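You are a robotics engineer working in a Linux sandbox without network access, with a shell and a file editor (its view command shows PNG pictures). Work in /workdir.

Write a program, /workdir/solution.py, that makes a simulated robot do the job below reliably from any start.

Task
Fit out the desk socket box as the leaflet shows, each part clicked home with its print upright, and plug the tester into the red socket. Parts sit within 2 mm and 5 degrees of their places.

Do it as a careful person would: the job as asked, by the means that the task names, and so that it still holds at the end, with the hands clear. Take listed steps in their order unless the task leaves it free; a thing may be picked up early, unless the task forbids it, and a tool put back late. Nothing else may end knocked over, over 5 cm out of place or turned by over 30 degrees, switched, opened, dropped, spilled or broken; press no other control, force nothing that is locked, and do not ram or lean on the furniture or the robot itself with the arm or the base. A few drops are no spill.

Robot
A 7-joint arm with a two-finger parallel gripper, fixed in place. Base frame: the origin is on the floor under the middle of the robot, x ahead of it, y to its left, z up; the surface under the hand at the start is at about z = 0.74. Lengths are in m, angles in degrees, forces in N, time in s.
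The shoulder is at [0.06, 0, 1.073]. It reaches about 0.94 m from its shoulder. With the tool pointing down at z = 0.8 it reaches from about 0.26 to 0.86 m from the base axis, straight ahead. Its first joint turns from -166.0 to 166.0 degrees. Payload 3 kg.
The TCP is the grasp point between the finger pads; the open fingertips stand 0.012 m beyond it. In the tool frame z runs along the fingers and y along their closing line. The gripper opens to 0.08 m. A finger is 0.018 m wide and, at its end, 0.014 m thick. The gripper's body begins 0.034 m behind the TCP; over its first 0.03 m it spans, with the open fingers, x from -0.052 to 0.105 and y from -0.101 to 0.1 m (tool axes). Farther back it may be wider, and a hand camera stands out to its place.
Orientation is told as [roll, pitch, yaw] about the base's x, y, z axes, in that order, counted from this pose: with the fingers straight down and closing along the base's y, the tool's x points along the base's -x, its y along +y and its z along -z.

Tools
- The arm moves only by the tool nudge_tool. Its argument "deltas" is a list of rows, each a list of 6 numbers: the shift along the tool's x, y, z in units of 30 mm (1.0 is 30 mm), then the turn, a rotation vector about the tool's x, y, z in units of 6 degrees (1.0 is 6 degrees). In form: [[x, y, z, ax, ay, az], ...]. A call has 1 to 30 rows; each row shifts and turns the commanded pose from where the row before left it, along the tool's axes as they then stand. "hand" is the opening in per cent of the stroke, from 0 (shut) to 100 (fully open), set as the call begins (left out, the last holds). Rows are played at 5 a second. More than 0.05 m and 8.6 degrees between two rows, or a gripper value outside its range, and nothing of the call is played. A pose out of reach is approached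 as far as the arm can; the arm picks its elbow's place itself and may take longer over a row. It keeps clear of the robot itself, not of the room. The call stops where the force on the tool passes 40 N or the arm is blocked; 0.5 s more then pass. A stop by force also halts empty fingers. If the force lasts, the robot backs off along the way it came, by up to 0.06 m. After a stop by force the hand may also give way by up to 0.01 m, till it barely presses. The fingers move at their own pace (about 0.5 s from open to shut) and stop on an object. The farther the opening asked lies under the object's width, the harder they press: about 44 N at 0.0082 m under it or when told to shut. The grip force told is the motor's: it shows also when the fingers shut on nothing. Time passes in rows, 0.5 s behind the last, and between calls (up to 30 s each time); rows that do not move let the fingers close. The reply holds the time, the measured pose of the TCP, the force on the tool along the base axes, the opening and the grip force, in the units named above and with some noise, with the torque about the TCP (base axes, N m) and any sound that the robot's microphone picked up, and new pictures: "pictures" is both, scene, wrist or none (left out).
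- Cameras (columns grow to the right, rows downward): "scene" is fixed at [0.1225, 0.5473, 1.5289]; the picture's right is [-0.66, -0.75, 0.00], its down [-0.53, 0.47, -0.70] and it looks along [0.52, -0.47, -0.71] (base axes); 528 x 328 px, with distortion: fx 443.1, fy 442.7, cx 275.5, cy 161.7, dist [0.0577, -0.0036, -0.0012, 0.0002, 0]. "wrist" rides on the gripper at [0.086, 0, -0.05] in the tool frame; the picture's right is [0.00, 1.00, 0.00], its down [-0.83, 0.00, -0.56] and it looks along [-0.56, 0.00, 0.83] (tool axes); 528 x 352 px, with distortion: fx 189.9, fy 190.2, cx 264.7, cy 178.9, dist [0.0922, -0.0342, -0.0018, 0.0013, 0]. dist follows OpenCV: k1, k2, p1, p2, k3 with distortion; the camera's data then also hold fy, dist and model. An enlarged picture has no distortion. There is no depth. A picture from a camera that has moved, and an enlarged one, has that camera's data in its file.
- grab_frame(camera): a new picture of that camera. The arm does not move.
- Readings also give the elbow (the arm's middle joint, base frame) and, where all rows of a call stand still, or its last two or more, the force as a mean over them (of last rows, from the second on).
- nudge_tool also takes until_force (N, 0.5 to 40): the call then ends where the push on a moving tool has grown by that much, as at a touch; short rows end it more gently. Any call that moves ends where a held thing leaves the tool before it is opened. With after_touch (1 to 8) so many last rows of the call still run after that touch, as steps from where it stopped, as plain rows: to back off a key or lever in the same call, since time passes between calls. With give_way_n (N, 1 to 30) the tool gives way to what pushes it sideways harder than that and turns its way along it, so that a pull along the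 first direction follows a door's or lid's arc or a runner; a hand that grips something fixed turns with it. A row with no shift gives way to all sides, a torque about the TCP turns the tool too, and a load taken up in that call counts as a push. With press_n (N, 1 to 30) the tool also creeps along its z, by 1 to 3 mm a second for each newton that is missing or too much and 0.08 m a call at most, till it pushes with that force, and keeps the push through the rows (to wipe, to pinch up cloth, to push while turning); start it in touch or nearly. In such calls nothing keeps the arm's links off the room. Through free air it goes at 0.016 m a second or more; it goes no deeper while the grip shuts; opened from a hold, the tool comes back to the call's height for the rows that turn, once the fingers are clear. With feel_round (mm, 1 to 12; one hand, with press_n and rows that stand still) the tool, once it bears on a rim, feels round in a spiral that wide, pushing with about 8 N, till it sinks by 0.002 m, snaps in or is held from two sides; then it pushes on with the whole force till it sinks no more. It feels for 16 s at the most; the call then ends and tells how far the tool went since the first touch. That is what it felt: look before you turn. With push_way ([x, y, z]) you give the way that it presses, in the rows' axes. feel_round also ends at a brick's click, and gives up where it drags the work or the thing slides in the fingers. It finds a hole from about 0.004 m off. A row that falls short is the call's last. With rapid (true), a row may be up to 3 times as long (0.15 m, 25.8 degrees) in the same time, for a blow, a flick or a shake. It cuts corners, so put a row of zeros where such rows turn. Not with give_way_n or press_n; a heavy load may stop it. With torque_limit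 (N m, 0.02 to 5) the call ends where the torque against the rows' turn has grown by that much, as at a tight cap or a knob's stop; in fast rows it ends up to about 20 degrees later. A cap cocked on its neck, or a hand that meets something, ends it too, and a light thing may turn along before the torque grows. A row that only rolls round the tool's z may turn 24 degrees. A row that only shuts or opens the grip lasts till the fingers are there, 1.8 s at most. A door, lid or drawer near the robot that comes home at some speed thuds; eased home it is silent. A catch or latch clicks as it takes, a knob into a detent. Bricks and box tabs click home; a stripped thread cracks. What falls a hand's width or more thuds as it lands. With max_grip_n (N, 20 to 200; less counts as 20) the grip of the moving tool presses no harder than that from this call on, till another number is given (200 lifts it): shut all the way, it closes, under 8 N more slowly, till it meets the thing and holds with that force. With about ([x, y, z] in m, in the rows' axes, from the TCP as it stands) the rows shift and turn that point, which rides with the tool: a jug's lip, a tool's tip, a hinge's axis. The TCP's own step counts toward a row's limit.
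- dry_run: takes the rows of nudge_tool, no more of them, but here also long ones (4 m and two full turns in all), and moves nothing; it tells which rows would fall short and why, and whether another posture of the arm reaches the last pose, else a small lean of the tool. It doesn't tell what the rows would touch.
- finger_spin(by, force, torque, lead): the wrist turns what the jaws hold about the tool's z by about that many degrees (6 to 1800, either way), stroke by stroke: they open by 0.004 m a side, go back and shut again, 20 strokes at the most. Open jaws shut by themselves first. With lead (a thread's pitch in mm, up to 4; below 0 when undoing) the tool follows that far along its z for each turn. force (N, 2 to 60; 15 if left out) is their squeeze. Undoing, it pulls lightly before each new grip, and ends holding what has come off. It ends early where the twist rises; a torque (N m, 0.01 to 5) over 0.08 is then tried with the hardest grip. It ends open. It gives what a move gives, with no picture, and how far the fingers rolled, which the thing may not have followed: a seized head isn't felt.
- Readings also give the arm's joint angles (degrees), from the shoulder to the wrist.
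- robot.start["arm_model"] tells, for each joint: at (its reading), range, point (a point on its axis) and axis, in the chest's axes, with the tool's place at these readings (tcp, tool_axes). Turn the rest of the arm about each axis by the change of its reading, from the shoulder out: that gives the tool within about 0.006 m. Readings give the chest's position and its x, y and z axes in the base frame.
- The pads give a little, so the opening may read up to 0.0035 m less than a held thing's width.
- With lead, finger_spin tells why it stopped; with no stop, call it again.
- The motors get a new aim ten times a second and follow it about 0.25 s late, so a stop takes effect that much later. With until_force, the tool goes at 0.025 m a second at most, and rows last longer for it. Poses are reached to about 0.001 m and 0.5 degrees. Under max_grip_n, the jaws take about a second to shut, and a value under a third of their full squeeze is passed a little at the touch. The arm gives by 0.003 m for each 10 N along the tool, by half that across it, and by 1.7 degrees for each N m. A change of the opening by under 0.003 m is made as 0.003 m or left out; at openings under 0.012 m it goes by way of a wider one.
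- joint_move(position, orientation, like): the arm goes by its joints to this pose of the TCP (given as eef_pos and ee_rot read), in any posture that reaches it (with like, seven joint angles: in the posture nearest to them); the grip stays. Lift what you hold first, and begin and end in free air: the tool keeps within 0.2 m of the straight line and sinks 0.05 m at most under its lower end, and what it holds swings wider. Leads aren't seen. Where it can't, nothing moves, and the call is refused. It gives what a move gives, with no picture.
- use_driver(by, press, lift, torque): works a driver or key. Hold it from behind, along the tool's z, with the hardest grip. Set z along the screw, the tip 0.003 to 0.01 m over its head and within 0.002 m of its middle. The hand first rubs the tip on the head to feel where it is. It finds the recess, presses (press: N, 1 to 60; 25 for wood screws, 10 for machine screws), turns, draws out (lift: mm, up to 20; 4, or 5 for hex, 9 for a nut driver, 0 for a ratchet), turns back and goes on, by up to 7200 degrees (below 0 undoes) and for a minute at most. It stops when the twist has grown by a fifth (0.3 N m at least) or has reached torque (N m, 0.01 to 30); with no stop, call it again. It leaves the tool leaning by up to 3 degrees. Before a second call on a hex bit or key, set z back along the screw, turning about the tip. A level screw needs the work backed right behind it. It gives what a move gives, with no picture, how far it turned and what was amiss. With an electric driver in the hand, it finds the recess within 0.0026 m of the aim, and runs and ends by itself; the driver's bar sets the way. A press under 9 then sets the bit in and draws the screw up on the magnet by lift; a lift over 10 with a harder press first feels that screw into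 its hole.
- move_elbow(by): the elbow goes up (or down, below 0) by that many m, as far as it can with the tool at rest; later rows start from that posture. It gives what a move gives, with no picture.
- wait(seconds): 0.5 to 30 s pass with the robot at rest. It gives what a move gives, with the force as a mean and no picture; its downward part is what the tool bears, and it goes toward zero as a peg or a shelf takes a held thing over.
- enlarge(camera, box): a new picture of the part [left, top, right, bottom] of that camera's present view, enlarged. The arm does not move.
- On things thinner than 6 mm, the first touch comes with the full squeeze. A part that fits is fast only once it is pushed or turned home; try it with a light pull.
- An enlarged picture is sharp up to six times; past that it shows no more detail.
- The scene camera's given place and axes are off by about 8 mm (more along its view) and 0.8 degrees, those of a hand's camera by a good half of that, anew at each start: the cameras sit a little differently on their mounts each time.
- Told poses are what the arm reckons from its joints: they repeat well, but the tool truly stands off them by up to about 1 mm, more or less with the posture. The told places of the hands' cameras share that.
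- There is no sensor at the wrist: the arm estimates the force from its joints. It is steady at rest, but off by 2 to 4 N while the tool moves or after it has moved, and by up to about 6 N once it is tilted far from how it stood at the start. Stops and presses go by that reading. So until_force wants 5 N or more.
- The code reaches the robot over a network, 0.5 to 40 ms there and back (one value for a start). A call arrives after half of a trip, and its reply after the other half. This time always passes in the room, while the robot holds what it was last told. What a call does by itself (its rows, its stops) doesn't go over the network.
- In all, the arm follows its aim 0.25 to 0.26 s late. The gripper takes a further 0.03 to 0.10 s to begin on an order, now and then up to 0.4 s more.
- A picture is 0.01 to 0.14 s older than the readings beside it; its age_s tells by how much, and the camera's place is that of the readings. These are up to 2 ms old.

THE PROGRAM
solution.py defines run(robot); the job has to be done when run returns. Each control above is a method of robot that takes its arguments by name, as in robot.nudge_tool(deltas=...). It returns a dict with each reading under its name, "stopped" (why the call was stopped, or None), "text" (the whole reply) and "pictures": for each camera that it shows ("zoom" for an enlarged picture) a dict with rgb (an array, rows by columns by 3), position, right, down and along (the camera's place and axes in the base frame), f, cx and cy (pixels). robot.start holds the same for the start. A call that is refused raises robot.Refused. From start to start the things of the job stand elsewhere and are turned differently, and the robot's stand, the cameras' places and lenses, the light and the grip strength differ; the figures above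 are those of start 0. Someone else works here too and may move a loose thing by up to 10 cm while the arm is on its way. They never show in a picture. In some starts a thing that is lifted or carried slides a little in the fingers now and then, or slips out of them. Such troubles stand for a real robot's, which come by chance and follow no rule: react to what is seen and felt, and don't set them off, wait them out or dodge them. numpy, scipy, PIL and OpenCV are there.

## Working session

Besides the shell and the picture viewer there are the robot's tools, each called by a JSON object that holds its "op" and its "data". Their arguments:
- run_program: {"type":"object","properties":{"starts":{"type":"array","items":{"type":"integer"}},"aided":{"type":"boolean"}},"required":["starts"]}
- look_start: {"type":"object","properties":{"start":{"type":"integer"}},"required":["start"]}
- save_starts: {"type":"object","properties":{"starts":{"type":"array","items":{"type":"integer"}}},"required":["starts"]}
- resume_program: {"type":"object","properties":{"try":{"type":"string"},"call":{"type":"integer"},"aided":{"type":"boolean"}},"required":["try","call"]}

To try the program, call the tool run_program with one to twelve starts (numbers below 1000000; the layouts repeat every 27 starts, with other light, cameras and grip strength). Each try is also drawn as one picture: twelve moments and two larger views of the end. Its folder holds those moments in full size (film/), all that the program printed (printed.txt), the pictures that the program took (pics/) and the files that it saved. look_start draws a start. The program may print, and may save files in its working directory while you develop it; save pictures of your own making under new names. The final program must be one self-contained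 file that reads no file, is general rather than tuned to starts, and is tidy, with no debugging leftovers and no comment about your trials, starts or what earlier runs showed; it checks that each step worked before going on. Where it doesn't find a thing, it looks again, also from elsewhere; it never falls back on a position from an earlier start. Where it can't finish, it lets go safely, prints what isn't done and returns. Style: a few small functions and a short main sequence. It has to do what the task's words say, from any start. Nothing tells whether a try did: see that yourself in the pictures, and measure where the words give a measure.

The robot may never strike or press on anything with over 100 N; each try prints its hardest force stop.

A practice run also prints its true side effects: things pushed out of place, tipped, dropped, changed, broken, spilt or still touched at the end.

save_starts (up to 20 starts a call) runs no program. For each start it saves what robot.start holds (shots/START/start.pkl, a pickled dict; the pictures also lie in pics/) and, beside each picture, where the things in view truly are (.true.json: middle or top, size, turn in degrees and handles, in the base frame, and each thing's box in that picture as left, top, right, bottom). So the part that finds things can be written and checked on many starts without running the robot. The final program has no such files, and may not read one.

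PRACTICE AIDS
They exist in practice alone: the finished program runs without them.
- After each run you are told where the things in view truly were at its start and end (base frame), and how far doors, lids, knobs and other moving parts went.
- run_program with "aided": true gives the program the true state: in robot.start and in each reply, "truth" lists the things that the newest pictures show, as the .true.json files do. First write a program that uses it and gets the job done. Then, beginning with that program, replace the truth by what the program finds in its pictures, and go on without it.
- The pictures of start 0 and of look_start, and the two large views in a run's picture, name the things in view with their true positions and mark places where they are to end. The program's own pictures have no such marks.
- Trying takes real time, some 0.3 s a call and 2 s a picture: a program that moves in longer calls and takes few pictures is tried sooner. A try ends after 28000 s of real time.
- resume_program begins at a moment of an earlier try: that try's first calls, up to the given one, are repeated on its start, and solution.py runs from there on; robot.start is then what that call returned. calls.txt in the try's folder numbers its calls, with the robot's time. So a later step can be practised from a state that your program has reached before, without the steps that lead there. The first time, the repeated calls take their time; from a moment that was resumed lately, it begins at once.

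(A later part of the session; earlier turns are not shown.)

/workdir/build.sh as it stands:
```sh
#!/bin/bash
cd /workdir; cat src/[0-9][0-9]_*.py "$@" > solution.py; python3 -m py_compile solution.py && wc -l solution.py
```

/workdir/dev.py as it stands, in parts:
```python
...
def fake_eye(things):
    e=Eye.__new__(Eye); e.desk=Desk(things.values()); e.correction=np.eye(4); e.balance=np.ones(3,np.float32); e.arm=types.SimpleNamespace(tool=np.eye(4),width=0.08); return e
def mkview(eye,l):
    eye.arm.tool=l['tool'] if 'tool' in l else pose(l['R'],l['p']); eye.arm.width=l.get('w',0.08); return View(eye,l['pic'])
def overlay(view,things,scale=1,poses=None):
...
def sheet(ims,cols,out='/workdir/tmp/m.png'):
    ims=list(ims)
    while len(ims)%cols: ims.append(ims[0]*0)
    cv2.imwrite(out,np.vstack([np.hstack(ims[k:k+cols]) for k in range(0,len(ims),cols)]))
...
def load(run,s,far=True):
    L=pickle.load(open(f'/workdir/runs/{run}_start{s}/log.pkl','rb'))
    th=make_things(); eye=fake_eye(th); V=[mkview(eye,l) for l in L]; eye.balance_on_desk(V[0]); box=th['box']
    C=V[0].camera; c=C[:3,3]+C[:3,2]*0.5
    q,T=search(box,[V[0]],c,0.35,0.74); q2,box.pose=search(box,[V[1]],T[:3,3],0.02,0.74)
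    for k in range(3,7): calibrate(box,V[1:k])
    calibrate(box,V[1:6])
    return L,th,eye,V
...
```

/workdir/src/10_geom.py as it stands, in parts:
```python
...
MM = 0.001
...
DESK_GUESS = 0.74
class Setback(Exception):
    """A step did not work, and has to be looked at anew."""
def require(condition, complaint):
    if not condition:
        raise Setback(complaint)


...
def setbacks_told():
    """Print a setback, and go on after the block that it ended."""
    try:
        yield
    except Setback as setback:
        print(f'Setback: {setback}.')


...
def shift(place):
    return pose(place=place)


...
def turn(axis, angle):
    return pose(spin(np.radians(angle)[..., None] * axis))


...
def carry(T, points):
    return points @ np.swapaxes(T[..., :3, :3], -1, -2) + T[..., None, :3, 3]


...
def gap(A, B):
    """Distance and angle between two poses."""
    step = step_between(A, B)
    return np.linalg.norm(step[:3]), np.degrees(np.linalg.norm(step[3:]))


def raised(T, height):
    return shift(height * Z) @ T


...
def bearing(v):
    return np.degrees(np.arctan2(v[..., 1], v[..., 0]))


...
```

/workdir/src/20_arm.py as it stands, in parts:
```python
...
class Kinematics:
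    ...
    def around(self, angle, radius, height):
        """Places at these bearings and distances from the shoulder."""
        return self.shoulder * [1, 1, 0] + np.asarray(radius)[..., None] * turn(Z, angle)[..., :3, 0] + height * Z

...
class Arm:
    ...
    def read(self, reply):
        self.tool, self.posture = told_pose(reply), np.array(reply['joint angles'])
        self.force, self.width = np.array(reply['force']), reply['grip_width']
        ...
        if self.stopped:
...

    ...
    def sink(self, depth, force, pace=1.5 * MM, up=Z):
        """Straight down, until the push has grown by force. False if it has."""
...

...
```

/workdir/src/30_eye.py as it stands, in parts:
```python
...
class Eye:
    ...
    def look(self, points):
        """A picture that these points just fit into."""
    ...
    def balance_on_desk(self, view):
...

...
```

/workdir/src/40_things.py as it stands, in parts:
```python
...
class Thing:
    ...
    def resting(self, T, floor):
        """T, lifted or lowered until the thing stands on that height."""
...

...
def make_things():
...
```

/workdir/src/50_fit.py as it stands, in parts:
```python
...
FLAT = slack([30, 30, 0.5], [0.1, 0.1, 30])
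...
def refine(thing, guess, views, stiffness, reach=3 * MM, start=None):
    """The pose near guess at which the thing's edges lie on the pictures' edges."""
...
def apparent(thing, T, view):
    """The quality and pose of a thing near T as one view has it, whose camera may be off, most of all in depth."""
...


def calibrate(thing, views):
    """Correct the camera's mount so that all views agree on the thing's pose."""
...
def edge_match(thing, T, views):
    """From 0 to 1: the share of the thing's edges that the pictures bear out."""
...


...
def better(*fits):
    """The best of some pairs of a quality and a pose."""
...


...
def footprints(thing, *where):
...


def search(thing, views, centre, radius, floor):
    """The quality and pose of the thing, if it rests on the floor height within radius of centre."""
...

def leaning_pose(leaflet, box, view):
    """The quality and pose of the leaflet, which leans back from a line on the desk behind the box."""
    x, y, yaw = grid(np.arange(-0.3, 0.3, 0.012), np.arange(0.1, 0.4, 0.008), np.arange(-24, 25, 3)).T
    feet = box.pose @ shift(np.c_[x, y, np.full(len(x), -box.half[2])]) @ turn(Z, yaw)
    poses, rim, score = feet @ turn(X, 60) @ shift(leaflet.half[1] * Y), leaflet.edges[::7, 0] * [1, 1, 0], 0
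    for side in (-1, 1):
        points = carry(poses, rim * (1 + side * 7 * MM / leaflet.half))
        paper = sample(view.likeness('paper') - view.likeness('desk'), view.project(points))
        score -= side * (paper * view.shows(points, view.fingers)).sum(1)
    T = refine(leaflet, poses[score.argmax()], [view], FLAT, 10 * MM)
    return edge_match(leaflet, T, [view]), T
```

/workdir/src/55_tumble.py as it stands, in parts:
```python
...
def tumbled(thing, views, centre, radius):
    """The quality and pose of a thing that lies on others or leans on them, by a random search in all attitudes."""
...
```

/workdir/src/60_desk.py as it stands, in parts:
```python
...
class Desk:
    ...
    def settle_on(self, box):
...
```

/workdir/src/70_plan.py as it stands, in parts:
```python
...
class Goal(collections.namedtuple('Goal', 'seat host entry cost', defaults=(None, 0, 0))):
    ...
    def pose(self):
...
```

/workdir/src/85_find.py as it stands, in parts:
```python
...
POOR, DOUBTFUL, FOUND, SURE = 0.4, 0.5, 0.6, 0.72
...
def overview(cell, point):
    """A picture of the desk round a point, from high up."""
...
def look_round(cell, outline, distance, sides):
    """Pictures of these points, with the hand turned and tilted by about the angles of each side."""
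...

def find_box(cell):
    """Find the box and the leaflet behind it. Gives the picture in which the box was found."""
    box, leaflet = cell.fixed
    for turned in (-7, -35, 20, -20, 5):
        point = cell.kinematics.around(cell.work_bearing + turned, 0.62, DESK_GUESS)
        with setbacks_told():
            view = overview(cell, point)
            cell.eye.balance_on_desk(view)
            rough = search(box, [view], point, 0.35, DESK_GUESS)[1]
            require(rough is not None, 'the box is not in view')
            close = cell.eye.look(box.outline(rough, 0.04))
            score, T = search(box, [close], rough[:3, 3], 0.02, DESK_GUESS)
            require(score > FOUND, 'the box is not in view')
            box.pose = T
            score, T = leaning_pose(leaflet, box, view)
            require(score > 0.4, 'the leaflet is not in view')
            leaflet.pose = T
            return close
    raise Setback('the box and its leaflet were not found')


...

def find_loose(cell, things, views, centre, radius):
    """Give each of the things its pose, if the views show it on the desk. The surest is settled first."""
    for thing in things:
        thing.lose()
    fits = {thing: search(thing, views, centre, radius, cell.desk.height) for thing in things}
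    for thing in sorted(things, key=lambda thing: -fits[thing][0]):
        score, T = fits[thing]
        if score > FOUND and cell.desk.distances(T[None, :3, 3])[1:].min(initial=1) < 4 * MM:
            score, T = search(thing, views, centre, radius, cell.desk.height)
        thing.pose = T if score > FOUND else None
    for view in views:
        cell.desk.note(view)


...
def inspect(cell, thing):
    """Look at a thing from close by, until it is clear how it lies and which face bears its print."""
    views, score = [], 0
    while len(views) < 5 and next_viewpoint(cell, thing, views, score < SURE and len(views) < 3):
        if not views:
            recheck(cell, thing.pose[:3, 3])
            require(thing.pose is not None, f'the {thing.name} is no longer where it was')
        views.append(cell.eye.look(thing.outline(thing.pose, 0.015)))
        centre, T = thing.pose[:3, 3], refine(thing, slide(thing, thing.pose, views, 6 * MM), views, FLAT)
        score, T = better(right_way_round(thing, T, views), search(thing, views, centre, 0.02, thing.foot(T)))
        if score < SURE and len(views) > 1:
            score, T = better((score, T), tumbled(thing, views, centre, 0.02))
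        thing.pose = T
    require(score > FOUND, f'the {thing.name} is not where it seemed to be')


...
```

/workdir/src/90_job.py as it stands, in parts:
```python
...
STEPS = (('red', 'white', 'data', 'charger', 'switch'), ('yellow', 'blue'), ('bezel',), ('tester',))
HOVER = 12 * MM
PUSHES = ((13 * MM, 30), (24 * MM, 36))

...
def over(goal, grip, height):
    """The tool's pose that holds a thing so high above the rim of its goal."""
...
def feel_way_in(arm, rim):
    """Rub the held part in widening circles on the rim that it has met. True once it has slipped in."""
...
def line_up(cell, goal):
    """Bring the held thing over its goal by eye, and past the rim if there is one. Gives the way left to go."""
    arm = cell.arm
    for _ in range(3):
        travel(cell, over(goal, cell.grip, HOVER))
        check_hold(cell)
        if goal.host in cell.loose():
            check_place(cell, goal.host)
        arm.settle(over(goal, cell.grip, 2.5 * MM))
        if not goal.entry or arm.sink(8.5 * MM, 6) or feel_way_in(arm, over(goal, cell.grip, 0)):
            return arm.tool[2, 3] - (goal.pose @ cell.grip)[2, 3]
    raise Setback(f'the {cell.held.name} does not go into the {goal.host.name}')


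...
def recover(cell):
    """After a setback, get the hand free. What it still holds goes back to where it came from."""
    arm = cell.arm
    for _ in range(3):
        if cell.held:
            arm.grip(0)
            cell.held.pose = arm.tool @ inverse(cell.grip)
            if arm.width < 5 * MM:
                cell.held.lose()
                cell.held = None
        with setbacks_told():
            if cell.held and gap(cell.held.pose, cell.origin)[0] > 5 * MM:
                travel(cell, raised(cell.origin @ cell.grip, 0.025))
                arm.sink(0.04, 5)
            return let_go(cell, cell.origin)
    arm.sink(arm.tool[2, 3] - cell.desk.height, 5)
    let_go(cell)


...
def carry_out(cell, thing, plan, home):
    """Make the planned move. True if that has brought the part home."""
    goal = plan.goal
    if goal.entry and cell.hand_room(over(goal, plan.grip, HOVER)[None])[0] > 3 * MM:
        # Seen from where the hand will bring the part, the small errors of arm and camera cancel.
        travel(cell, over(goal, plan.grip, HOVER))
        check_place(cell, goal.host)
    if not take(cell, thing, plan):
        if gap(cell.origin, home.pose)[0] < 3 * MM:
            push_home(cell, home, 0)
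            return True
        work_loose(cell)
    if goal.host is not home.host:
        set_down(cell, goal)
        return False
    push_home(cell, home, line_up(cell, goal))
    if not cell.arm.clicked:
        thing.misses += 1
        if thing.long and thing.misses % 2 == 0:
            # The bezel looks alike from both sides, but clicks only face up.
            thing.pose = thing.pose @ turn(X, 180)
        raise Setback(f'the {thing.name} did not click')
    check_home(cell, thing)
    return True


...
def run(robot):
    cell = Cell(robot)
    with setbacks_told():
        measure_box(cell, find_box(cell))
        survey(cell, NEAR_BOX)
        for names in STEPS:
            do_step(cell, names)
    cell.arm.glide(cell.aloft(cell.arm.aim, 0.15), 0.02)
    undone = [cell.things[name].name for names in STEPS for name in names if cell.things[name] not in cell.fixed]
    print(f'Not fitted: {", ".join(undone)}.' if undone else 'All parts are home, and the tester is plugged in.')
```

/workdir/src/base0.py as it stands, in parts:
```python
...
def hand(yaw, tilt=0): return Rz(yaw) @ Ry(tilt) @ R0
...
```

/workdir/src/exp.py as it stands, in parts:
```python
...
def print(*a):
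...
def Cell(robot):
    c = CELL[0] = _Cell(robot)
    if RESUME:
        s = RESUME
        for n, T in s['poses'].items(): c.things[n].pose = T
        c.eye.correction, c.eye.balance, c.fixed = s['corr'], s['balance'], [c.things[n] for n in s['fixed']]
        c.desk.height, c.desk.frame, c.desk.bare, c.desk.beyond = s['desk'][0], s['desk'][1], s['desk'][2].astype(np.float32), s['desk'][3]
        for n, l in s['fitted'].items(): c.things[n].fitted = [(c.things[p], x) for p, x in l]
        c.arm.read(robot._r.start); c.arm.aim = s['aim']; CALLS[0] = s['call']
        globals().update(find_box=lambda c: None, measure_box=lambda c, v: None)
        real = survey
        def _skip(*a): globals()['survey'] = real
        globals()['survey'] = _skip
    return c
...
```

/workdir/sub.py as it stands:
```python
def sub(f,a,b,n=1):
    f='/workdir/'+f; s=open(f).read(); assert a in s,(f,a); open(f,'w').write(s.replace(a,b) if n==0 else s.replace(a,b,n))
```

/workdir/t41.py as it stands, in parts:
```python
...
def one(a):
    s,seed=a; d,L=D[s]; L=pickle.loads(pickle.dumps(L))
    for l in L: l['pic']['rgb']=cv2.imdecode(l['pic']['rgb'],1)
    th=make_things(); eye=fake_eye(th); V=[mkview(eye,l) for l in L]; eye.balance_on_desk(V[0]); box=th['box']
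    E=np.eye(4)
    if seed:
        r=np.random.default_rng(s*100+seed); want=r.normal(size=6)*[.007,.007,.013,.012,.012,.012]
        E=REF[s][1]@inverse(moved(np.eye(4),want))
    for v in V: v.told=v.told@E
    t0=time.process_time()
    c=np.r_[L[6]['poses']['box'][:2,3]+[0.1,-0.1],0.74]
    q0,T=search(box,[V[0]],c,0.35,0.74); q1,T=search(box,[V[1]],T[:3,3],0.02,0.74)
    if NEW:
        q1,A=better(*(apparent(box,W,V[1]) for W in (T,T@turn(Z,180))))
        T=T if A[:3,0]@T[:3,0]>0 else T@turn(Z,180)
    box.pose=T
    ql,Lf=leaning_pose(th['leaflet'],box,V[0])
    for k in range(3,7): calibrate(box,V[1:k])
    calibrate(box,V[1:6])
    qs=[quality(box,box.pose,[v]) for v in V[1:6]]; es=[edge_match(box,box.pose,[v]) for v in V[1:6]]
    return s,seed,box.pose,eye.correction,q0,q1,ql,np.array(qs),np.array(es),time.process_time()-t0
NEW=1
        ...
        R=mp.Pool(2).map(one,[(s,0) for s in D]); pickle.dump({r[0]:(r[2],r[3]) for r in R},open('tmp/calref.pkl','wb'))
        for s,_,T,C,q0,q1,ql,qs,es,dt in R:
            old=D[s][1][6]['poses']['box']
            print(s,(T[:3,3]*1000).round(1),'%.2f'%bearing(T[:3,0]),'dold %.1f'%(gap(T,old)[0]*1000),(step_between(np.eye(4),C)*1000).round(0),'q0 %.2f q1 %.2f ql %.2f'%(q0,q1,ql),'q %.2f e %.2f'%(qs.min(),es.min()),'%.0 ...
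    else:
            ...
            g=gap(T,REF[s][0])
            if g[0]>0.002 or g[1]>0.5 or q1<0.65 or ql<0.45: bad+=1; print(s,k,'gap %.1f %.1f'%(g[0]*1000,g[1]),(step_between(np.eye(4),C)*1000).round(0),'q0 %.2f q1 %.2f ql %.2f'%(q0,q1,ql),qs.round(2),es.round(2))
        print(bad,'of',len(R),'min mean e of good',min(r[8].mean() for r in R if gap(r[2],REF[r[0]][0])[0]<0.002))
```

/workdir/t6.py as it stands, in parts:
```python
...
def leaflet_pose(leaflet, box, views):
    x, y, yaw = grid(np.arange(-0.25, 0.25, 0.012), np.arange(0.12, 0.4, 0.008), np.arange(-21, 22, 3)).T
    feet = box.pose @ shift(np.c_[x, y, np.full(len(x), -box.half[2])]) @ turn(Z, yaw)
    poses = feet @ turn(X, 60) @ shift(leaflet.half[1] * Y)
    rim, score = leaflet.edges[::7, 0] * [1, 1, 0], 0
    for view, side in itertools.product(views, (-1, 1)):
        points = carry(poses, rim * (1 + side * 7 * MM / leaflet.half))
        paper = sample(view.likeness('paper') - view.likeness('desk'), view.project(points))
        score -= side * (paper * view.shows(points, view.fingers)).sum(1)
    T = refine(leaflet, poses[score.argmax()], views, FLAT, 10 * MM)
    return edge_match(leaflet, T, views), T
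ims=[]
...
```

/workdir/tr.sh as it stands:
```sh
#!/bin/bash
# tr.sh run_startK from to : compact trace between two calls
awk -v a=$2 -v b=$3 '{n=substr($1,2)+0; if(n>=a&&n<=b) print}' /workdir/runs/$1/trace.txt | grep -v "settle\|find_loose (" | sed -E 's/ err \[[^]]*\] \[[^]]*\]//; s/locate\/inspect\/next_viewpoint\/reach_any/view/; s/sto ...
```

```bash
cd /workdir && grep -E "^\[(69[0-9]|73[3-9]|74[0-2])\]" runs/030_start83/trace.txt | grep -v "pic " | sed -E 's/ err \[[^]]*\] \[[^]]*\]//' | cut -c1-170
```

```text
[690] set_down/line_up/line_up/travel/reach/swing t968 [531.8 -331.2 858.7] F [0.3 0.9 0.3] w38.1/42 
[691] set_down/line_up/line_up/travel/reach/swing t970 [588.7 -264.6 857.6] F [-0.9 3.8 -1.2] w38.1/42 
[692] set_down/line_up/line_up/travel/reach/straight/follow t972 [588.3 -264.5 819.4] F [-1.8 3.5 -1.1] w38.1/41 
[693] check_hold tester: d[-0.7 0.7 -0.6] tilt 1.8/0 yaw -89.7/-90.0 z 0.804 grip [0.3 12.5 6.9] q0.69 (0.4s)
[695] set_down/line_up/line_up/settle/follow t973 [587.4 -265.1 811.6] F [-1.6 3.8 0.] w38.1/42 
[696] set_down/line_up/line_up/settle/follow t974 [587.5 -264.8 811.1] F [-1. 4.9 -1.8] w38.1/41 
[697] set_down/line_up/line_up/sink/follow t975 [587. -264.4 802.4] F [-2.3 2.2 0.7] w38.1/42 
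[698] set_down/sink/follow t977 [587. -264.9 796.3] F [-4.2 3.6 -0.1] w38.1/42 stopped in row 6: the force on the tool changed by as much a
[698] PRINT Setback: the tester finds no footing.
[699] recover/grip/follow t978 [587. -265. 796.4] F [-4.1 3.2 -0.2] w38.1/42 
[733] check_hold tester: d[-0.7 -0.1 -0.6] tilt 2.4/1 yaw -90.1/-90.0 z 0.804 grip [0.3 13.2 5.8] q0.69 (0.3s)
[735] set_down/line_up/line_up/settle/follow t1027 [588.7 -264.1 810.1] F [-0.2 2.8 -0.1] w38.1/42 
[736] set_down/line_up/line_up/settle/follow t1028 [588.5 -265.5 810.] F [-0.3 4.2 -0.5] w38.1/42 
[737] set_down/line_up/line_up/settle/follow t1028 [587.3 -264.9 810.3] F [-1.2 4.8 -0.9] w38.1/42 
[738] set_down/line_up/line_up/settle/follow t1029 [588.7 -264.4 809.6] F [0.1 3.5 -0.8] w38.1/42 
[739] set_down/line_up/line_up/sink/follow t1030 [588.1 -264.6 807.4] F [-0.3 3.3 -1.9] w38.1/42 stopped in row 4: the force on the tool changed by as much a
[740] set_down/line_up/line_up/feel_way_in/wiggle/follow t1036 [588.1 -265. 802.6] F [-5. 2.9 1.2] w38.1/41 
[741] set_down/line_up/line_up/feel_way_in/follow t1036 [588.1 -264.9 802.5] F [-2.2 3.1 0.8] w38.1/42 
[742] set_down/sink/follow t1039 [588.1 -265.1 789.2] F [-0.1 3.1 0.5] w38.1/42 stopped in row 12: the force on the tool changed by as much 
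```

```bash
cd /workdir && export OMP_NUM_THREADS=1 OPENBLAS_NUM_THREADS=1 && python3 - <<'E'
from sub import sub
s=open('src/85_find.py').read()
a,b=s.index('def find_box(cell):'),s.index('def find_loose(')
new='''def spot_box(box, view, centre, radius):
    """The quality and pose of the box on the desk, from a picture of the camera as it is said to sit."""
    starts = footprints(box, [view], centre, radius, DESK_GUESS, 3)
    score, T = better(*(apparent(box, T @ turn(Z, yaw), view) for T in starts for yaw in (0, 180)))
    require(score > DOUBTFUL, 'the box is not in view')
    return box.resting(shift(T[:3, 3]) @ turn(Z, bearing(T[:3, 0])), DESK_GUESS)


def spot_leaflet(cell, view):
    box, leaflet = cell.fixed
    score, T = leaning_pose(leaflet, box, view)
    require(score > 0.3, 'the leaflet is not in view')
    leaflet.pose = T


def measure_box(cell, first_view):
    """Look at the box from several sides, to learn its pose and how the camera sits on the hand."""
    box, views = cell.things['box'], [first_view]
    outline = box.outline(raised(box.pose, 0.005), 0.015)
    for view in look_round(cell, outline, 0.22, ((0, 25), (-90, 0), (0, -20), (90, 0))):
        views.append(view)
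        calibrate(box, views)
    require(len(views) > 2, 'the box cannot be seen from near by')
    calibrate(box, views)
    require(edge_match(box, box.pose, views) > 0.8, 'the pictures of the box do not agree')


def find_box(cell):
    """Find and measure the box, and the leaflet behind it."""
    box, eye = cell.things['box'], cell.eye
    for turned in (-7, -35, 20, -20, 5, -50, 35):
        point, eye.correction = cell.kinematics.around(cell.work_bearing + turned, 0.62, DESK_GUESS), np.eye(4)
        with setbacks_told():
            wide = overview(cell, point)
            eye.balance_on_desk(wide)
            box.pose = spot_box(box, wide, point, 0.35)
            close = eye.look(box.outline(box.pose, 0.04))
            box.pose = spot_box(box, close, box.pose[:3, 3], 0.03)
            spot_leaflet(cell, wide)
            measure_box(cell, close)
            spot_leaflet(cell, wide)
            return cell.desk.settle_on(box)
        box.pose = None
    raise Setback('the box and its leaflet were not found')


'''
open('src/85_find.py','w').write(s[:a]+new+s[b:])
sub('src/85_find.py','"""The quality and pose of the box on the desk, from a picture of the camera as it is said to sit."""','"""The rough pose of the box on the desk, from one picture."""')
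sub('src/90_job.py','        measure_box(cell, find_box(cell))\n','        find_box(cell)\n')
sub('src/exp.py','globals().update(find_box=lambda c: None, measure_box=lambda c, v: None)','globals().update(find_box=lambda c: None)')
s=open('t41.py').read()
a,b=s.index('    q0,T=search(box'),s.index('    for k in range(3,7)')
s=s[:a]+'''    try:
        box.pose=spot_box(box,V[0],c,0.35); q0=apparent(box,box.pose,V[0])[0]
        box.pose=spot_box(box,V[1],box.pose[:3,3],0.03); q1=apparent(box,box.pose,V[1])[0]
    except Setback: return s,seed,np.eye(4),np.eye(4),0,0,0,np.zeros(5),np.zeros(5),0,0,0
    ql,Lf=leaning_pose(th['leaflet'],box,V[0])
'''+s[b:]
s=s.replace("    return s,seed,box.pose,eye.correction,q0,q1,ql,np.array(qs),np.array(es),time.process_time()-t0","    ql2,L2=leaning_pose(th['leaflet'],box,V[0])\n    return s,seed,box.pose,eye.correction,q0,q1,ql,np.array(qs),np.array(es),time.process_time()-t0,ql2,(gap(Lf,L2)[0],edge_match(box,box.pose,V[1:6]))")
s=s.replace("qs,es,dt in R","qs,es,dt,ql2,more in R").replace("or ql<0.45","or min(ql,ql2)<0.45 or q0<0.65").replace("qs.round(2),es.round(2))","qs.round(2),es.round(2),'%.2f'%ql2,np.round(more,3))").replace(",'%.0fs'%dt)",",'%.0fs'%dt,'ql2 %.2f'%ql2,np.round(more,3))")
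s=s.replace("r[8].mean()","r[11][1]")
open('t41.py','w').write(s)
E
timeout 570 python3 t41.py 0
```

```text
14 [474.6 608.9 761. ] -44.49 dold 0.0 [-4.  1.  4.  2. -4. -7.] q0 0.89 q1 0.93 ql 0.87 q 0.79 e 0.90 8s ql2 0.86 [0.003 0.94 ]
15 [664.   95.2 759.3] -90.02 dold 0.0 [ 7. -4.  7.  2.  9. -1.] q0 0.75 q1 0.77 ql 0.89 q 0.75 e 0.90 8s ql2 0.70 [0.017 0.944]
16 [665.1  -5.9 758.5] -90.67 dold 0.0 [ 2. -2. 14. -2. -3.  5.] q0 0.86 q1 0.88 ql 0.71 q 0.76 e 0.72 8s ql2 0.95 [0.001 0.899]
17 [474.  537.8 760.1] -44.90 dold 0.0 [-1.  1.  5. -2.  3. -4.] q0 0.81 q1 0.86 ql 0.93 q 0.74 e 0.89 7s ql2 0.60 [0.004 0.926]
18 [509.4 501.7 758.7] -45.11 dold 0.0 [-2. -3. -5.  4.  3. -2.] q0 0.86 q1 0.88 ql 0.71 q 0.74 e 0.91 8s ql2 0.66 [0.008 0.94 ]
19 [436.9 572.7 759.6] -45.07 dold 0.0 [ 3. -5.  5. -2. -4. -7.] q0 0.86 q1 0.90 ql 0.92 q 0.77 e 0.93 8s ql2 0.88 [0.009 0.963]
27 [664.3 145.7 759.5] -89.88 dold 0.0 [ 0. -2. -7. -1.  4. -4.] q0 0.88 q1 0.89 ql 0.58 q 0.79 e 0.86 8s ql2 0.88 [0.003 0.926]
28 [664.4 144.6 759.2] -89.86 dold 0.0 [2. 2. 4. 1. 3. 4.] q0 0.83 q1 0.84 ql 0.67 q 0.84 e 0.86 8s ql2 0.81 [0.005 0.933]
29 [664.7  43.4 759.8] -89.68 dold 0.0 [ -2.  -3.   7.   3.   6. -10.] q0 0.90 q1 0.90 ql 0.94 q 0.85 e 0.90 8s ql2 0.86 [0.01  0.945]
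31 [438.3 571.5 759.7] -44.91 dold 0.0 [ 6. -5. -9.  1. -8. -3.] q0 0.90 q1 0.91 ql 0.94 q 0.77 e 0.93 8s ql2 0.68 [0.009 0.95 ]
32 [579.7 432.2 759.2] -44.85 dold 0.0 [-6.  1.  9. -4.  3. -4.] q0 0.87 q1 0.89 ql 0.92 q 0.78 e 0.94 7s ql2 0.88 [0.002 0.968]
33 [255.4 665.8 760.3] 0.53 dold 0.0 [ -0.   4. -10.  -3.  -6.  -5.] q0 0.89 q1 0.92 ql 0.95 q 0.82 e 0.93 8s ql2 0.93 [0.008 0.957]
34 [666.2  95.7 758.9] -89.80 dold 0.0 [-3.  3.  6.  1.  1. -9.] q0 0.87 q1 0.88 ql 0.61 q 0.87 e 0.93 7s ql2 0.90 [0.002 0.961]
35 [665.8  96.4 759.6] -90.44 dold 0.0 [ 2.  2.  4. -0. -8.  6.] q0 0.89 q1 0.89 ql 0.89 q 0.85 e 0.90 8s ql2 0.72 [0.002 0.946]
41 [473.7 609.1 759.7] -45.00 dold 0.0 [ 0. -4.  8. -6.  5.  5.] q0 0.90 q1 0.93 ql 0.94 q 0.83 e 0.91 8s ql2 0.70 [0.007 0.952]
42 [664.9  95.6 760.1] -90.00 dold 0.0 [-2.  4. -0.  3.  4. -4.] q0 0.87 q1 0.87 ql 0.78 q 0.83 e 0.90 8s ql2 0.79 [0.003 0.958]
44 [472.8 536.8 759.2] -44.85 dold 0.0 [-1. -1.  6. -6.  8.  8.] q0 0.87 q1 0.89 ql 0.90 q 0.77 e 0.95 8s ql2 0.76 [0.008 0.97 ]
45 [508.4 501.4 759.8] -45.20 dold 0.0 [ 3.  3. -3.  1. -1.  0.] q0 0.87 q1 0.90 ql 0.95 q 0.76 e 0.91 8s ql2 0.63 [0.003 0.926]
54 [666.  144.4 759.6] -90.15 dold 0.1 [ 5.  1.  1. -1. -7. -2.] q0 0.85 q1 0.85 ql 0.85 q 0.82 e 0.91 8s ql2 0.93 [0.003 0.939]
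55 [664.6 144.1 760.5] -89.84 dold 0.0 [-0.  2. -3.  3.  6. -8.] q0 0.79 q1 0.82 ql 0.94 q 0.77 e 0.81 8s ql2 0.93 [0.005 0.925]
56 [665.7  45.1 760. ] -89.78 dold 0.1 [ 6.  8. -3.  8.  2.  5.] q0 0.88 q1 0.89 ql 0.96 q 0.84 e 0.87 7s ql2 0.90 [0.006 0.941]
57 [581.6 502.2 760.2] -45.10 dold 0.1 [-1. -3. -0.  3.  2. -2.] q0 0.90 q1 0.91 ql 0.94 q 0.82 e 0.93 8s ql2 0.89 [0.007 0.96 ]
58 [437.9 570.8 758.8] -44.52 dold 0.0 [-0.  3. -0.  5.  2.  5.] q0 0.91 q1 0.93 ql 0.93 q 0.77 e 0.92 8s ql2 0.91 [0.001 0.963]
59 [578.8 431.6 759.2] -44.83 dold 0.0 [  3.  -4.   7.  -6. -10.   4.] q0 0.86 q1 0.87 ql 0.92 q 0.81 e 0.94 8s ql2 0.87 [0.003 0.968]
60 [255.3 665.8 758.3] -0.07 dold 0.0 [ 5. -2. -3.  8. -2.  5.] q0 0.90 q1 0.92 ql 0.92 q 0.76 e 0.83 8s ql2 0.92 [0.007 0.931]
61 [665.8  95.5 759.6] -89.76 dold 0.0 [-1. -0.  6.  1.  4. -0.] q0 0.85 q1 0.88 ql 0.93 q 0.83 e 0.86 8s ql2 0.91 [0.004 0.934]
62 [666.6  95.9 759.2] -90.14 dold 0.0 [  4.  -1.  -3.  15. -11.   2.] q0 0.85 q1 0.87 ql 0.87 q 0.82 e 0.91 8s ql2 0.88 [0.016 0.959]
63 [ 54.4 665.3 760.1] -0.17 dold 0.0 [-1.  3. -3. -0. -2. -1.] q0 0.85 q1 0.86 ql 0.94 q 0.77 e 0.93 8s ql2 0.92 [0.004 0.959]
64 [508.3 502.2 758.5] -45.22 dold 0.0 [-1.  5.  8. -5. -5.  8.] q0 0.93 q1 0.94 ql 0.75 q 0.82 e 0.94 8s ql2 0.77 [0.013 0.963]
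65 [367.7 642.6 760.4] -44.74 dold 0.0 [ 5. -2. -2.  3.  4. -2.] q0 0.89 q1 0.92 ql 0.93 q 0.80 e 0.92 8s ql2 0.92 [0.009 0.956]
66 [665.   95.5 759.2] -89.86 dold 0.0 [-5. -3. -2. -6. -6.  2.] q0 0.89 q1 0.91 ql 0.96 q 0.85 e 0.90 8s ql2 0.95 [0.008 0.955]
67 [666.7  95.4 759.8] -89.66 dold 0.0 [ 4. -5. 10.  3. -5.  0.] q0 0.87 q1 0.80 ql 0.88 q 0.76 e 0.89 8s ql2 0.86 [0.012 0.923]
68 [474.2 606.  758.3] -44.52 dold 0.0 [  0.   6.  -6.   3.   6. -13.] q0 0.89 q1 0.93 ql 0.91 q 0.78 e 0.78 8s ql2 0.44 [0.025 0.92 ]
69 [663.9  94.2 759.6] -89.80 dold 0.0 [ 0.  3. -3. 14. -3. -4.] q0 0.85 q1 0.89 ql 0.81 q 0.84 e 0.83 8s ql2 0.80 [0.005 0.939]
70 [667.1  -3.8 760.3] -89.50 dold 0.0 [ 1. -5.  5. -0.  8. -5.] q0 0.86 q1 0.88 ql 0.89 q 0.77 e 0.88 8s ql2 0.90 [0.012 0.911]
71 [472.5 538.6 760.1] -44.91 dold 0.0 [ 0.  6.  6.  2. -3.  3.] q0 0.88 q1 0.90 ql 0.91 q 0.78 e 0.91 8s ql2 0.66 [0.006 0.957]
72 [509.6 503.3 760.3] -44.87 dold 0.0 [-3.  1. -7.  5.  7. -9.] q0 0.91 q1 0.92 ql 0.85 q 0.79 e 0.89 8s ql2 0.73 [0.008 0.94 ]
73 [439.6 571.9 758.6] -45.21 dold 0.0 [-0.  3. -1.  7.  7.  1.] q0 0.88 q1 0.90 ql 0.95 q 0.77 e 0.91 8s ql2 0.88 [0.006 0.948]
100 [437.7 572.7 760.2] -45.01 dold 0.0 [ 4.  6. -1. -6.  1.  1.] q0 0.87 q1 0.90 ql 0.91 q 0.76 e 0.93 8s ql2 0.93 [0.012 0.96 ]
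81 [664.9 144.4 759.9] -89.52 dold 0.0 [ 5.  4.  3.  4. -2. -7.] q0 0.90 q1 0.90 ql 0.85 q 0.85 e 0.91 8s ql2 0.88 [0.007 0.949]
82 [665.7 144.3 759.4] -90.03 dold 14.6 [ 4.  2. 13.  1.  7. -3.] q0 0.89 q1 0.89 ql 0.87 q 0.87 e 0.91 8s ql2 0.75 [0.008 0.968]
83 [665.   45.5 759.7] -89.88 dold 0.0 [ -4.   3. -11.   8.   4.   4.] q0 0.82 q1 0.84 ql 0.83 q 0.78 e 0.81 8s ql2 0.90 [0.006 0.933]
84 [579.7 501.3 759.9] -45.15 dold 0.0 [ 5.  5.  6. -5. -4.  1.] q0 0.86 q1 0.91 ql 0.89 q 0.83 e 0.91 8s ql2 0.61 [0.006 0.933]
85 [437.2 573.1 758.8] -45.24 dold 0.0 [-2. -2. -7. -4.  4.  5.] q0 0.94 q1 0.95 ql 0.94 q 0.75 e 0.86 8s ql2 0.94 [0.004 0.947]
86 [578.8 433.3 759.1] -45.19 dold 0.1 [  2.   2.   4. -10.  -0.  -1.] q0 0.85 q1 0.86 ql 0.92 q 0.78 e 0.92 8s ql2 0.90 [0.008 0.939]
87 [256.7 664.9 760. ] 0.08 dold 0.0 [ 3. -2. -1.  2. -3.  1.] q0 0.83 q1 0.88 ql 0.90 q 0.78 e 0.90 8s ql2 0.91 [0.005 0.92 ]
88 [665.9  94.3 759.1] -89.63 dold 0.0 [-2. -2.  4. -4. 11. -6.] q0 0.90 q1 0.90 ql 0.92 q 0.84 e 0.85 8s ql2 0.73 [0.008 0.916]
95 [472.7 609.2 758.6] -44.93 dold 0.0 [ 2.  0. -4.  9.  2.  1.] q0 0.87 q1 0.92 ql 0.94 q 0.79 e 0.89 8s ql2 0.70 [0.116 0.943]
96 [665.   94.5 759.6] -89.76 dold 0.0 [-2.  5. -1. 12.  4. -3.] q0 0.88 q1 0.87 ql 0.76 q 0.84 e 0.88 8s ql2 0.75 [0.002 0.948]
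98 [473.4 539.7 760.2] -45.12 dold 6.2 [ 0. -2. 12. -2.  3.  2.] q0 0.83 q1 0.85 ql 0.80 q 0.74 e 0.93 8s ql2 0.68 [0.065 0.965]
```

```bash
cd /workdir && export OMP_NUM_THREADS=1 OPENBLAS_NUM_THREADS=1 && cat > t42.py <<'E'
from dev import *
import sys
D=pickle.load(open('tmp/calib.pkl','rb')); REF=pickle.load(open('tmp/calref.pkl','rb'))
ims=[]
for s in map(int,sys.argv[1:]):
    d,L=D[s]
    for l in L: l['pic']['rgb']=cv2.imdecode(l['pic']['rgb'],1)
    print(s,[ (t['name'],t['centre']) for l in L for t in l['truth'] or [] if 'leaf' in t['name']][:1])
    th=make_things(); eye=fake_eye(th); V=[mkview(eye,l) for l in L]; eye.balance_on_desk(V[0]); box=th['box']; box.pose,eye.correction=REF[s]
    q,th['leaflet'].pose=leaning_pose(th['leaflet'],box,V[0]); print(q,th['leaflet'].pose[:3,3])
    ims+=[overlay(V[k],[th['leaflet']],0.75) for k in (0,6,7,8)]
sheet(ims,4)
E
python3 t42.py 95 98 68 17
```

```text
95 [('leaflet', [0.616, 0.881, 0.873])]
0.6957942570603024 [0.687 0.79  0.869]
98 [('leaflet', [0.68, 0.802, 0.873])]
0.6785478993428705 [0.673 0.793 0.871]
68 [('leaflet', [0.616, 0.881, 0.873])]
0.4424779040058436 [0.633 0.835 0.869]
17 [('leaflet', [0.68, 0.802, 0.873])]
0.59582136994064 [0.665 0.787 0.871]
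```

View /workdir/tmp/m.png

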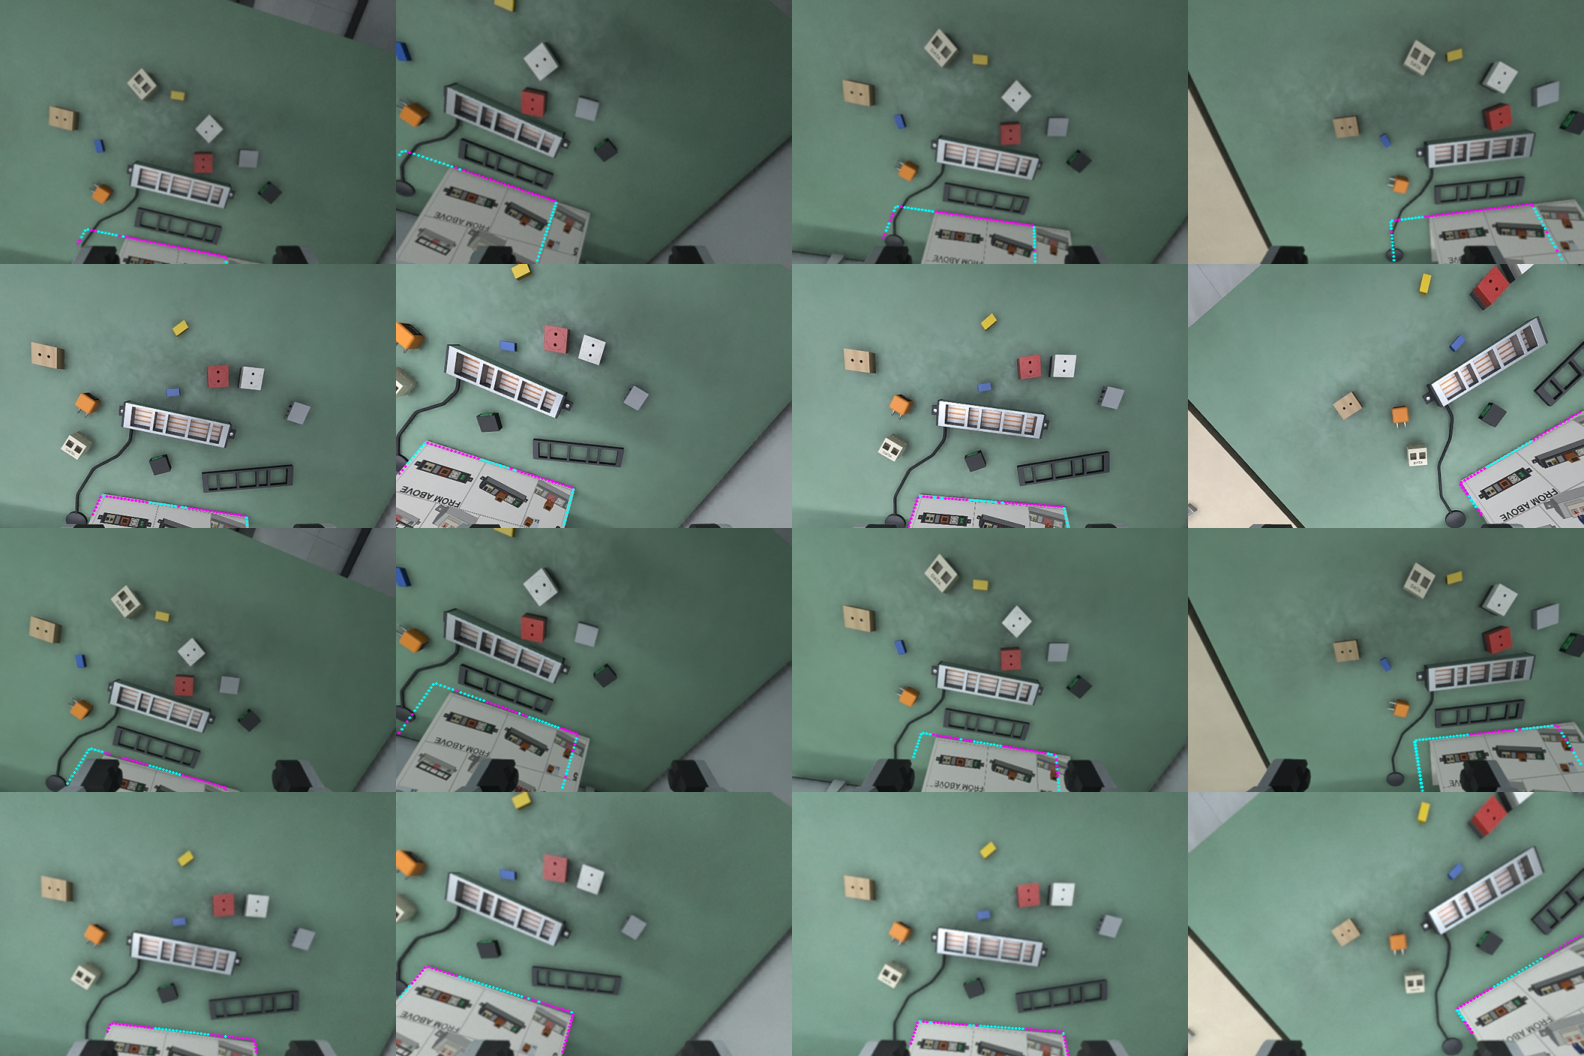

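```bash
cd /workdir && export OMP_NUM_THREADS=1 OPENBLAS_NUM_THREADS=1 && grep -n "wide()" src/[0-9]*.py; python3 - <<'E'
from sub import sub
sub('src/50_fit.py','def leaning_pose(leaflet, box, view):','def leaning_pose(leaflet, box, views):')
sub('src/50_fit.py','''    for side in (-1, 1):
        points = carry(poses, rim''','''    for view, side in itertools.product(views, (-1, 1)):
        points = carry(poses, rim''')
sub('src/50_fit.py','''    T = refine(leaflet, poses[score.argmax()], [view], FLAT, 10 * MM)
    return edge_match(leaflet, T, [view]), T''','''    T = refine(leaflet, poses[score.argmax()], views, FLAT, 10 * MM)
    return edge_match(leaflet, T, views), T''')
E
cat > t42.py <<'E'
from dev import *
import sys,multiprocessing as mp
D=pickle.load(open('tmp/calib.pkl','rb')); REF=pickle.load(open('tmp/calref.pkl','rb'))
def one(s):
    d,L=D[s]
    for l in L: l['pic']['rgb']=cv2.imdecode(l['pic']['rgb'],1)
    tr=[t for l in L for t in l['truth'] or [] if 'leaf' in t['name']]
    if not tr: return None
    th=make_things(); eye=fake_eye(th); V=[mkview(eye,l) for l in L]; eye.balance_on_desk(V[0]); box=th['box']; box.pose,eye.correction=REF[s]
    out=[]
    for ks in ([0],[0,2,3,4,5],[6,7,8],[0,6,7,8]):
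        t0=time.process_time(); q,T=leaning_pose(th['leaflet'],box,[V[k] for k in ks]); e=(T[:3,3]-tr[0]['centre'])@box.pose[:3,:3]*1000
        out.append([q,e[0],e[1],(bearing(T[:3,0])-tr[0]['yaw']+90)%180-90,time.process_time()-t0])
    return out
R=np.array([r for r in mp.Pool(2).map(one,list(D)) if r])
print(len(R)); print('min q',R[:,:,0].min(0)); print('median',np.median(R,0)); print('max dev',abs(R-np.median(R,0)).max(0))
E
python3 t42.py
```

```text
48
min q [0.442 0.531 0.59  0.595]
median [[  0.865  -0.572 -17.478   0.041   0.344]
 [  0.77   -0.277 -19.549   0.161   1.629]
 [  0.785  -0.201 -17.976   0.196   1.015]
 [  0.82   -0.614 -18.174   0.279   1.232]]
max dev [[  0.422 115.368   5.775   1.784   0.097]
 [  0.239   8.436   6.606   2.46    0.117]
 [  0.195   7.278   5.196   1.633   0.091]
 [  0.224   6.216   5.932   1.693   0.127]]
```

```bash
cd /workdir && export OMP_NUM_THREADS=1 OPENBLAS_NUM_THREADS=1 && grep -n "def find_box" -B32 -A22 src/85_find.py | head -90; grep -n "leaning_pose" src/*.py
```

```text
22-        attitudes = hand_turn(bearing(centre - cell.kinematics.shoulder) + yaw + yaws, tilt + tilts)
23-        if reach_any(cell, cell.eye.tool_pose(attitudes, centre, distance), abs(yaws) / 15 + abs(tilts) / 10):
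24-            yield cell.eye.look(outline)
25-
26-
27-def spot_box(box, view, centre, radius):
28-    """The rough pose of the box on the desk, from one picture."""
29-    starts = footprints(box, [view], centre, radius, DESK_GUESS, 3)
30-    score, T = better(*(apparent(box, T @ turn(Z, yaw), view) for T in starts for yaw in (0, 180)))
31-    require(score > DOUBTFUL, 'the box is not in view')
32-    return box.resting(shift(T[:3, 3]) @ turn(Z, bearing(T[:3, 0])), DESK_GUESS)
33-
34-
35-def spot_leaflet(cell, view):
36-    box, leaflet = cell.fixed
37-    score, T = leaning_pose(leaflet, box, view)
38-    require(score > 0.3, 'the leaflet is not in view')
39-    leaflet.pose = T
40-
41-
42-def measure_box(cell, first_view):
43-    """Look at the box from several sides, to learn its pose and how the camera sits on the hand."""
44-    box, views = cell.things['box'], [first_view]
45-    outline = box.outline(raised(box.pose, 0.005), 0.015)
46-    for view in look_round(cell, outline, 0.22, ((0, 25), (-90, 0), (0, -20), (90, 0))):
47-        views.append(view)
48-        calibrate(box, views)
49-    require(len(views) > 2, 'the box cannot be seen from near by')
50-    calibrate(box, views)
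51-    require(edge_match(box, box.pose, views) > 0.8, 'the pictures of the box do not agree')
52-
53-
54:def find_box(cell):
55-    """Find and measure the box, and the leaflet behind it."""
56-    box, eye = cell.things['box'], cell.eye
57-    for turned in (-7, -35, 20, -20, 5, -50, 35):
58-        point, eye.correction = cell.kinematics.around(cell.work_bearing + turned, 0.62, DESK_GUESS), np.eye(4)
59-        with setbacks_told():
60-            wide = overview(cell, point)
61-            eye.balance_on_desk(wide)
62-            box.pose = spot_box(box, wide, point, 0.35)
63-            close = eye.look(box.outline(box.pose, 0.04))
64-            box.pose = spot_box(box, close, box.pose[:3, 3], 0.03)
65-            spot_leaflet(cell, wide)
66-            measure_box(cell, close)
67-            spot_leaflet(cell, wide)
68-            return cell.desk.settle_on(box)
69-        box.pose = None
70-    raise Setback('the box and its leaflet were not found')
71-
72-
73-def find_loose(cell, things, views, centre, radius):
74-    """Give each of the things its pose, if the views show it on the desk. The surest is settled first."""
75-    for thing in things:
76-        thing.lose()
src/50_fit.py:287:def leaning_pose(leaflet, box, views):
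src/85_find.py:37:    score, T = leaning_pose(leaflet, box, view)
```

```bash
cd /workdir && export OMP_NUM_THREADS=1 OPENBLAS_NUM_THREADS=1 && python3 - <<'E'
from sub import sub
s=open('src/85_find.py').read()
a,b=s.index('def spot_leaflet('),s.index('def find_loose(')
new='''def spot_leaflet(cell, views):
    box, leaflet = cell.fixed
    score, T = leaning_pose(leaflet, box, views)
    require(score > 0.3, 'the leaflet is not in view')
    leaflet.pose = T


def measure_box(cell, first_view):
    """Look at the box from several sides, to learn its pose and how the camera sits on the hand. Gives the pictures."""
    box, views = cell.things['box'], [first_view]
    outline = box.outline(raised(box.pose, 0.005), 0.015)
    for view in look_round(cell, outline, 0.22, ((0, 25), (-90, 0), (0, -20), (90, 0))):
        views.append(view)
        calibrate(box, views)
    require(len(views) > 2, 'the box cannot be seen from near by')
    calibrate(box, views)
    require(edge_match(box, box.pose, views) > 0.8, 'the pictures of the box do not agree')
    return views


def find_box(cell):
    """Find and measure the box, and the leaflet behind it."""
    (box, leaflet), eye = cell.fixed, cell.eye
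    for turned in (-7, -35, 20, -20, 5, -50, 35):
        point = cell.kinematics.around(cell.work_bearing + turned, 0.62, DESK_GUESS)
        with setbacks_told():
            view = overview(cell, point)
            box.pose, leaflet.pose, eye.correction = None, None, np.eye(4)
            eye.balance_on_desk(view)
            rough = spot_box(box, view, point, 0.35)
            close, wide = eye.look(box.outline(rough, 0.04)), eye.wide()
            box.pose = spot_box(box, close, rough[:3, 3], 0.03)
            spot_leaflet(cell, [wide])
            spot_leaflet(cell, [wide, *measure_box(cell, close)])
            return cell.desk.settle_on(box)
    raise Setback('the box and its leaflet were not found')


'''
open('src/85_find.py','w').write(s[:a]+new+s[b:])
sub('src/85_find.py','''            score, T = better((score, T), tumbled(thing, views, centre, 0.02))
        thing.pose = T
''','''            score, T = better((score, T), tumbled(thing, views, centre, 0.02))
        # The bezel looks alike from both sides, so pictures do not change the belief in which is which.
        thing.pose = T @ turn(X, 180) if thing.long and T[:3, 2] @ thing.pose[:3, 2] < 0 else T
''')
sub('src/90_job.py','''        if not goal.entry or arm.sink(8.5 * MM, 6) or feel_way_in(arm, over(goal, cell.grip, 0)):
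            return''','''        inside = not goal.entry or arm.sink(8.5 * MM, 6) or feel_way_in(arm, over(goal, cell.grip, 0))
        require(arm.width > SHUT, f'the {cell.held.name} has slipped out of the fingers')
        if inside:
            return''')
sub('src/90_job.py','''            if arm.width < 5 * MM:''','''            if arm.width < SHUT:''')
sub('src/90_job.py','''HOVER = 12 * MM
''','''HOVER, SHUT = 12 * MM, 5 * MM
''')
sub('src/90_job.py','''            # The bezel looks alike from both sides, but clicks only face up.
''','''            # The bezel clicks only face up.
''')
E
grep -n "def push_home" -A14 src/90_job.py; ./tr.sh 030_start87 614 620 200; grep -E "^\[61[4-9]\]" runs/030_start87/trace.txt | cut -c1-220
```

```text
144:def push_home(cell, home, way):
145-    """Push the held part this way into its host, and harder unless it clicks. Then let go."""
146-    arm = cell.arm
147-    for overshoot, force in PUSHES:
148-        arm.sink(way + overshoot, force)
149-        if arm.clicked:
150-            break
151-        arm.glide(arm.tool)
152-        way = 0
153-    let_go(cell, home.pose)
154-
155-
156-def recover(cell):
157-    """After a setback, get the hand free. What it still holds goes back to where it came from."""
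158-    arm = cell.arm
[614] pic 128 check_hold
[614] check_hold bezel: d[1.7 0.4 2.] tilt 0.1/0 yaw -0.1/0.0 z 0.807 grip [-1.7 0. 16.6] q0.77
[619] line_up/line_up/sink/follow t852 [254.5 665. 811.5] F [0.1 1.6 0.5] w0.0/28 
[620] push_home/sink/follow t855 [254.5 665.4 807.1] F [-0.9 -1.6 4.] w0.0/28 the force on the tool changed by as much 
[614] pic 128 check_hold
[614] check_hold bezel: d[1.7 0.4 2.] tilt 0.1/0 yaw -0.1/0.0 z 0.807 grip [-1.7 0. 16.6] q0.77 (0.4s)
[615] line_up/line_up/settle/follow t848 [256.8 664.9 824.1] err [1.9 -0.2 4.3] [0.09 0.05 0.22] F [-0.4 1.2 -0.2] w0.0/28 stopped in row 1: the held thing left the tool; the commande
[616] line_up/line_up/settle/follow t849 [255.6 665. 820.9] err [0.1 -0. -0.2] [0.06 0.03 0.15] F [-0.1 1. 0.8] w0.0/28 
[617] line_up/line_up/settle/follow t849 [254.7 665.2 820.8] err [-0.3 0.1 0.5] [0.13 0.06 0.3] F [0.6 0.6 1.1] w0.0/28 
[618] line_up/line_up/settle/follow t850 [254.6 665.3 820.1] err [-0.5 0.2 0.5] [0.19 0.1 -0.05] F [0.5 1.2 1.] w0.0/28 
[619] line_up/line_up/sink/follow t852 [254.5 665. 811.5] err [-0.6 -0.1 0.4] [0.19 0.1 -0.05] F [0.1 1.6 0.5] w0.0/28 
```

```bash
cd /workdir && sed -i 's/T\[:3, 2\] @ thing.pose\[:3, 2\] < 0 else T/T[:3, 2] @ thing.pose[:3, 2] < -0.5 else T/' src/85_find.py && grep "==== fit" runs/030_start85/trace.txt; ls runs/030_start85 | head -30; ./build.sh src/exp.py; grep -c . runs/030_start85/calls.txt
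```

```text
[18] ==== fit red
[46] ==== fit white
[77] ==== fit data
[106] ==== fit charger
[218] ==== fit switch
[332] ==== fit yellow
[420] ==== fit blue
[505] ==== fit bezel
[780] ==== fit bezel
[1056] ==== fit bezel
[1375] ==== fit bezel
calls.txt
film
film.png
log.pkl
pics
printed.txt
solution.py
state_bezel.pkl
state_bezel1056.pkl
state_bezel1375.pkl
state_bezel780.pkl
state_blue.pkl
state_charger.pkl
state_data.pkl
state_red.pkl
state_switch.pkl
state_white.pkl
state_yellow.pkl
trace.txt
1875 solution.py
1705
```

```bash
cd /workdir && cp runs/030_start85/state_bezel780.pkl resume.pkl && sed -n 779,782p runs/030_start85/calls.txt | cut -c1-150
```

```text
779 1086.7 s nudge_tool
780 1088.0 s nudge_tool
781 1089.3 s joint_move
782 1089.4 s enlarge
```

{"op": "resume_program", "data": {"try": "030_start85", "call": 780, "aided": true}}

```text
start 85: the program ran to its end; ended at 1399 s after 231 calls; force stops 0; side effects: none; picture: runs/031_start85/film.png
truly, at the start (base frame, m): white socket module middle [0.247, 0.456, 0.761], turned 13.0 degrees; red socket module middle [0.187, 0.673, 0.761], turned -29.0 degrees; switch module middle [0.358, 0.531, 0.751], turned 141.0 degrees; charger module middle [0.474, 0.63, 0.751], turned 136.0 degrees; data module middle [0.495, 0.186, 0.761], turned -38.0 degrees; yellow network jack middle [0.592, 0.427, 0.747], turned 138.0 degrees; blue network jack middle [0.473, 0.448, 0.747], turned -56.0 degrees; socket box bezel middle [0.313, 0.81, 0.746], turned -21.0 degrees; socket tester middle [0.39, 0.393, 0.757], turned -175.0 degrees
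truly, at the end (base frame, m): white socket module middle [0.401, 0.61, 0.773], turned 135.0 degrees; red socket module middle [0.438, 0.573, 0.773], turned -45.0 degrees; switch module middle [0.371, 0.64, 0.774], turned -45.0 degrees; charger module middle [0.468, 0.543, 0.773], turned -45.0 degrees; data module middle [0.498, 0.514, 0.773], turned -45.0 degrees; yellow network jack middle [0.492, 0.524, 0.791], turned -45.0 degrees; blue network jack middle [0.508, 0.508, 0.791], turned -45.0 degrees; socket box bezel middle [0.438, 0.573, 0.786], turned -45.0 degrees; socket tester middle [0.438, 0.573, 0.803], turned -45.0 degrees; leaflet middle [0.653, 0.809, 0.873], turned -52.0 degrees
```

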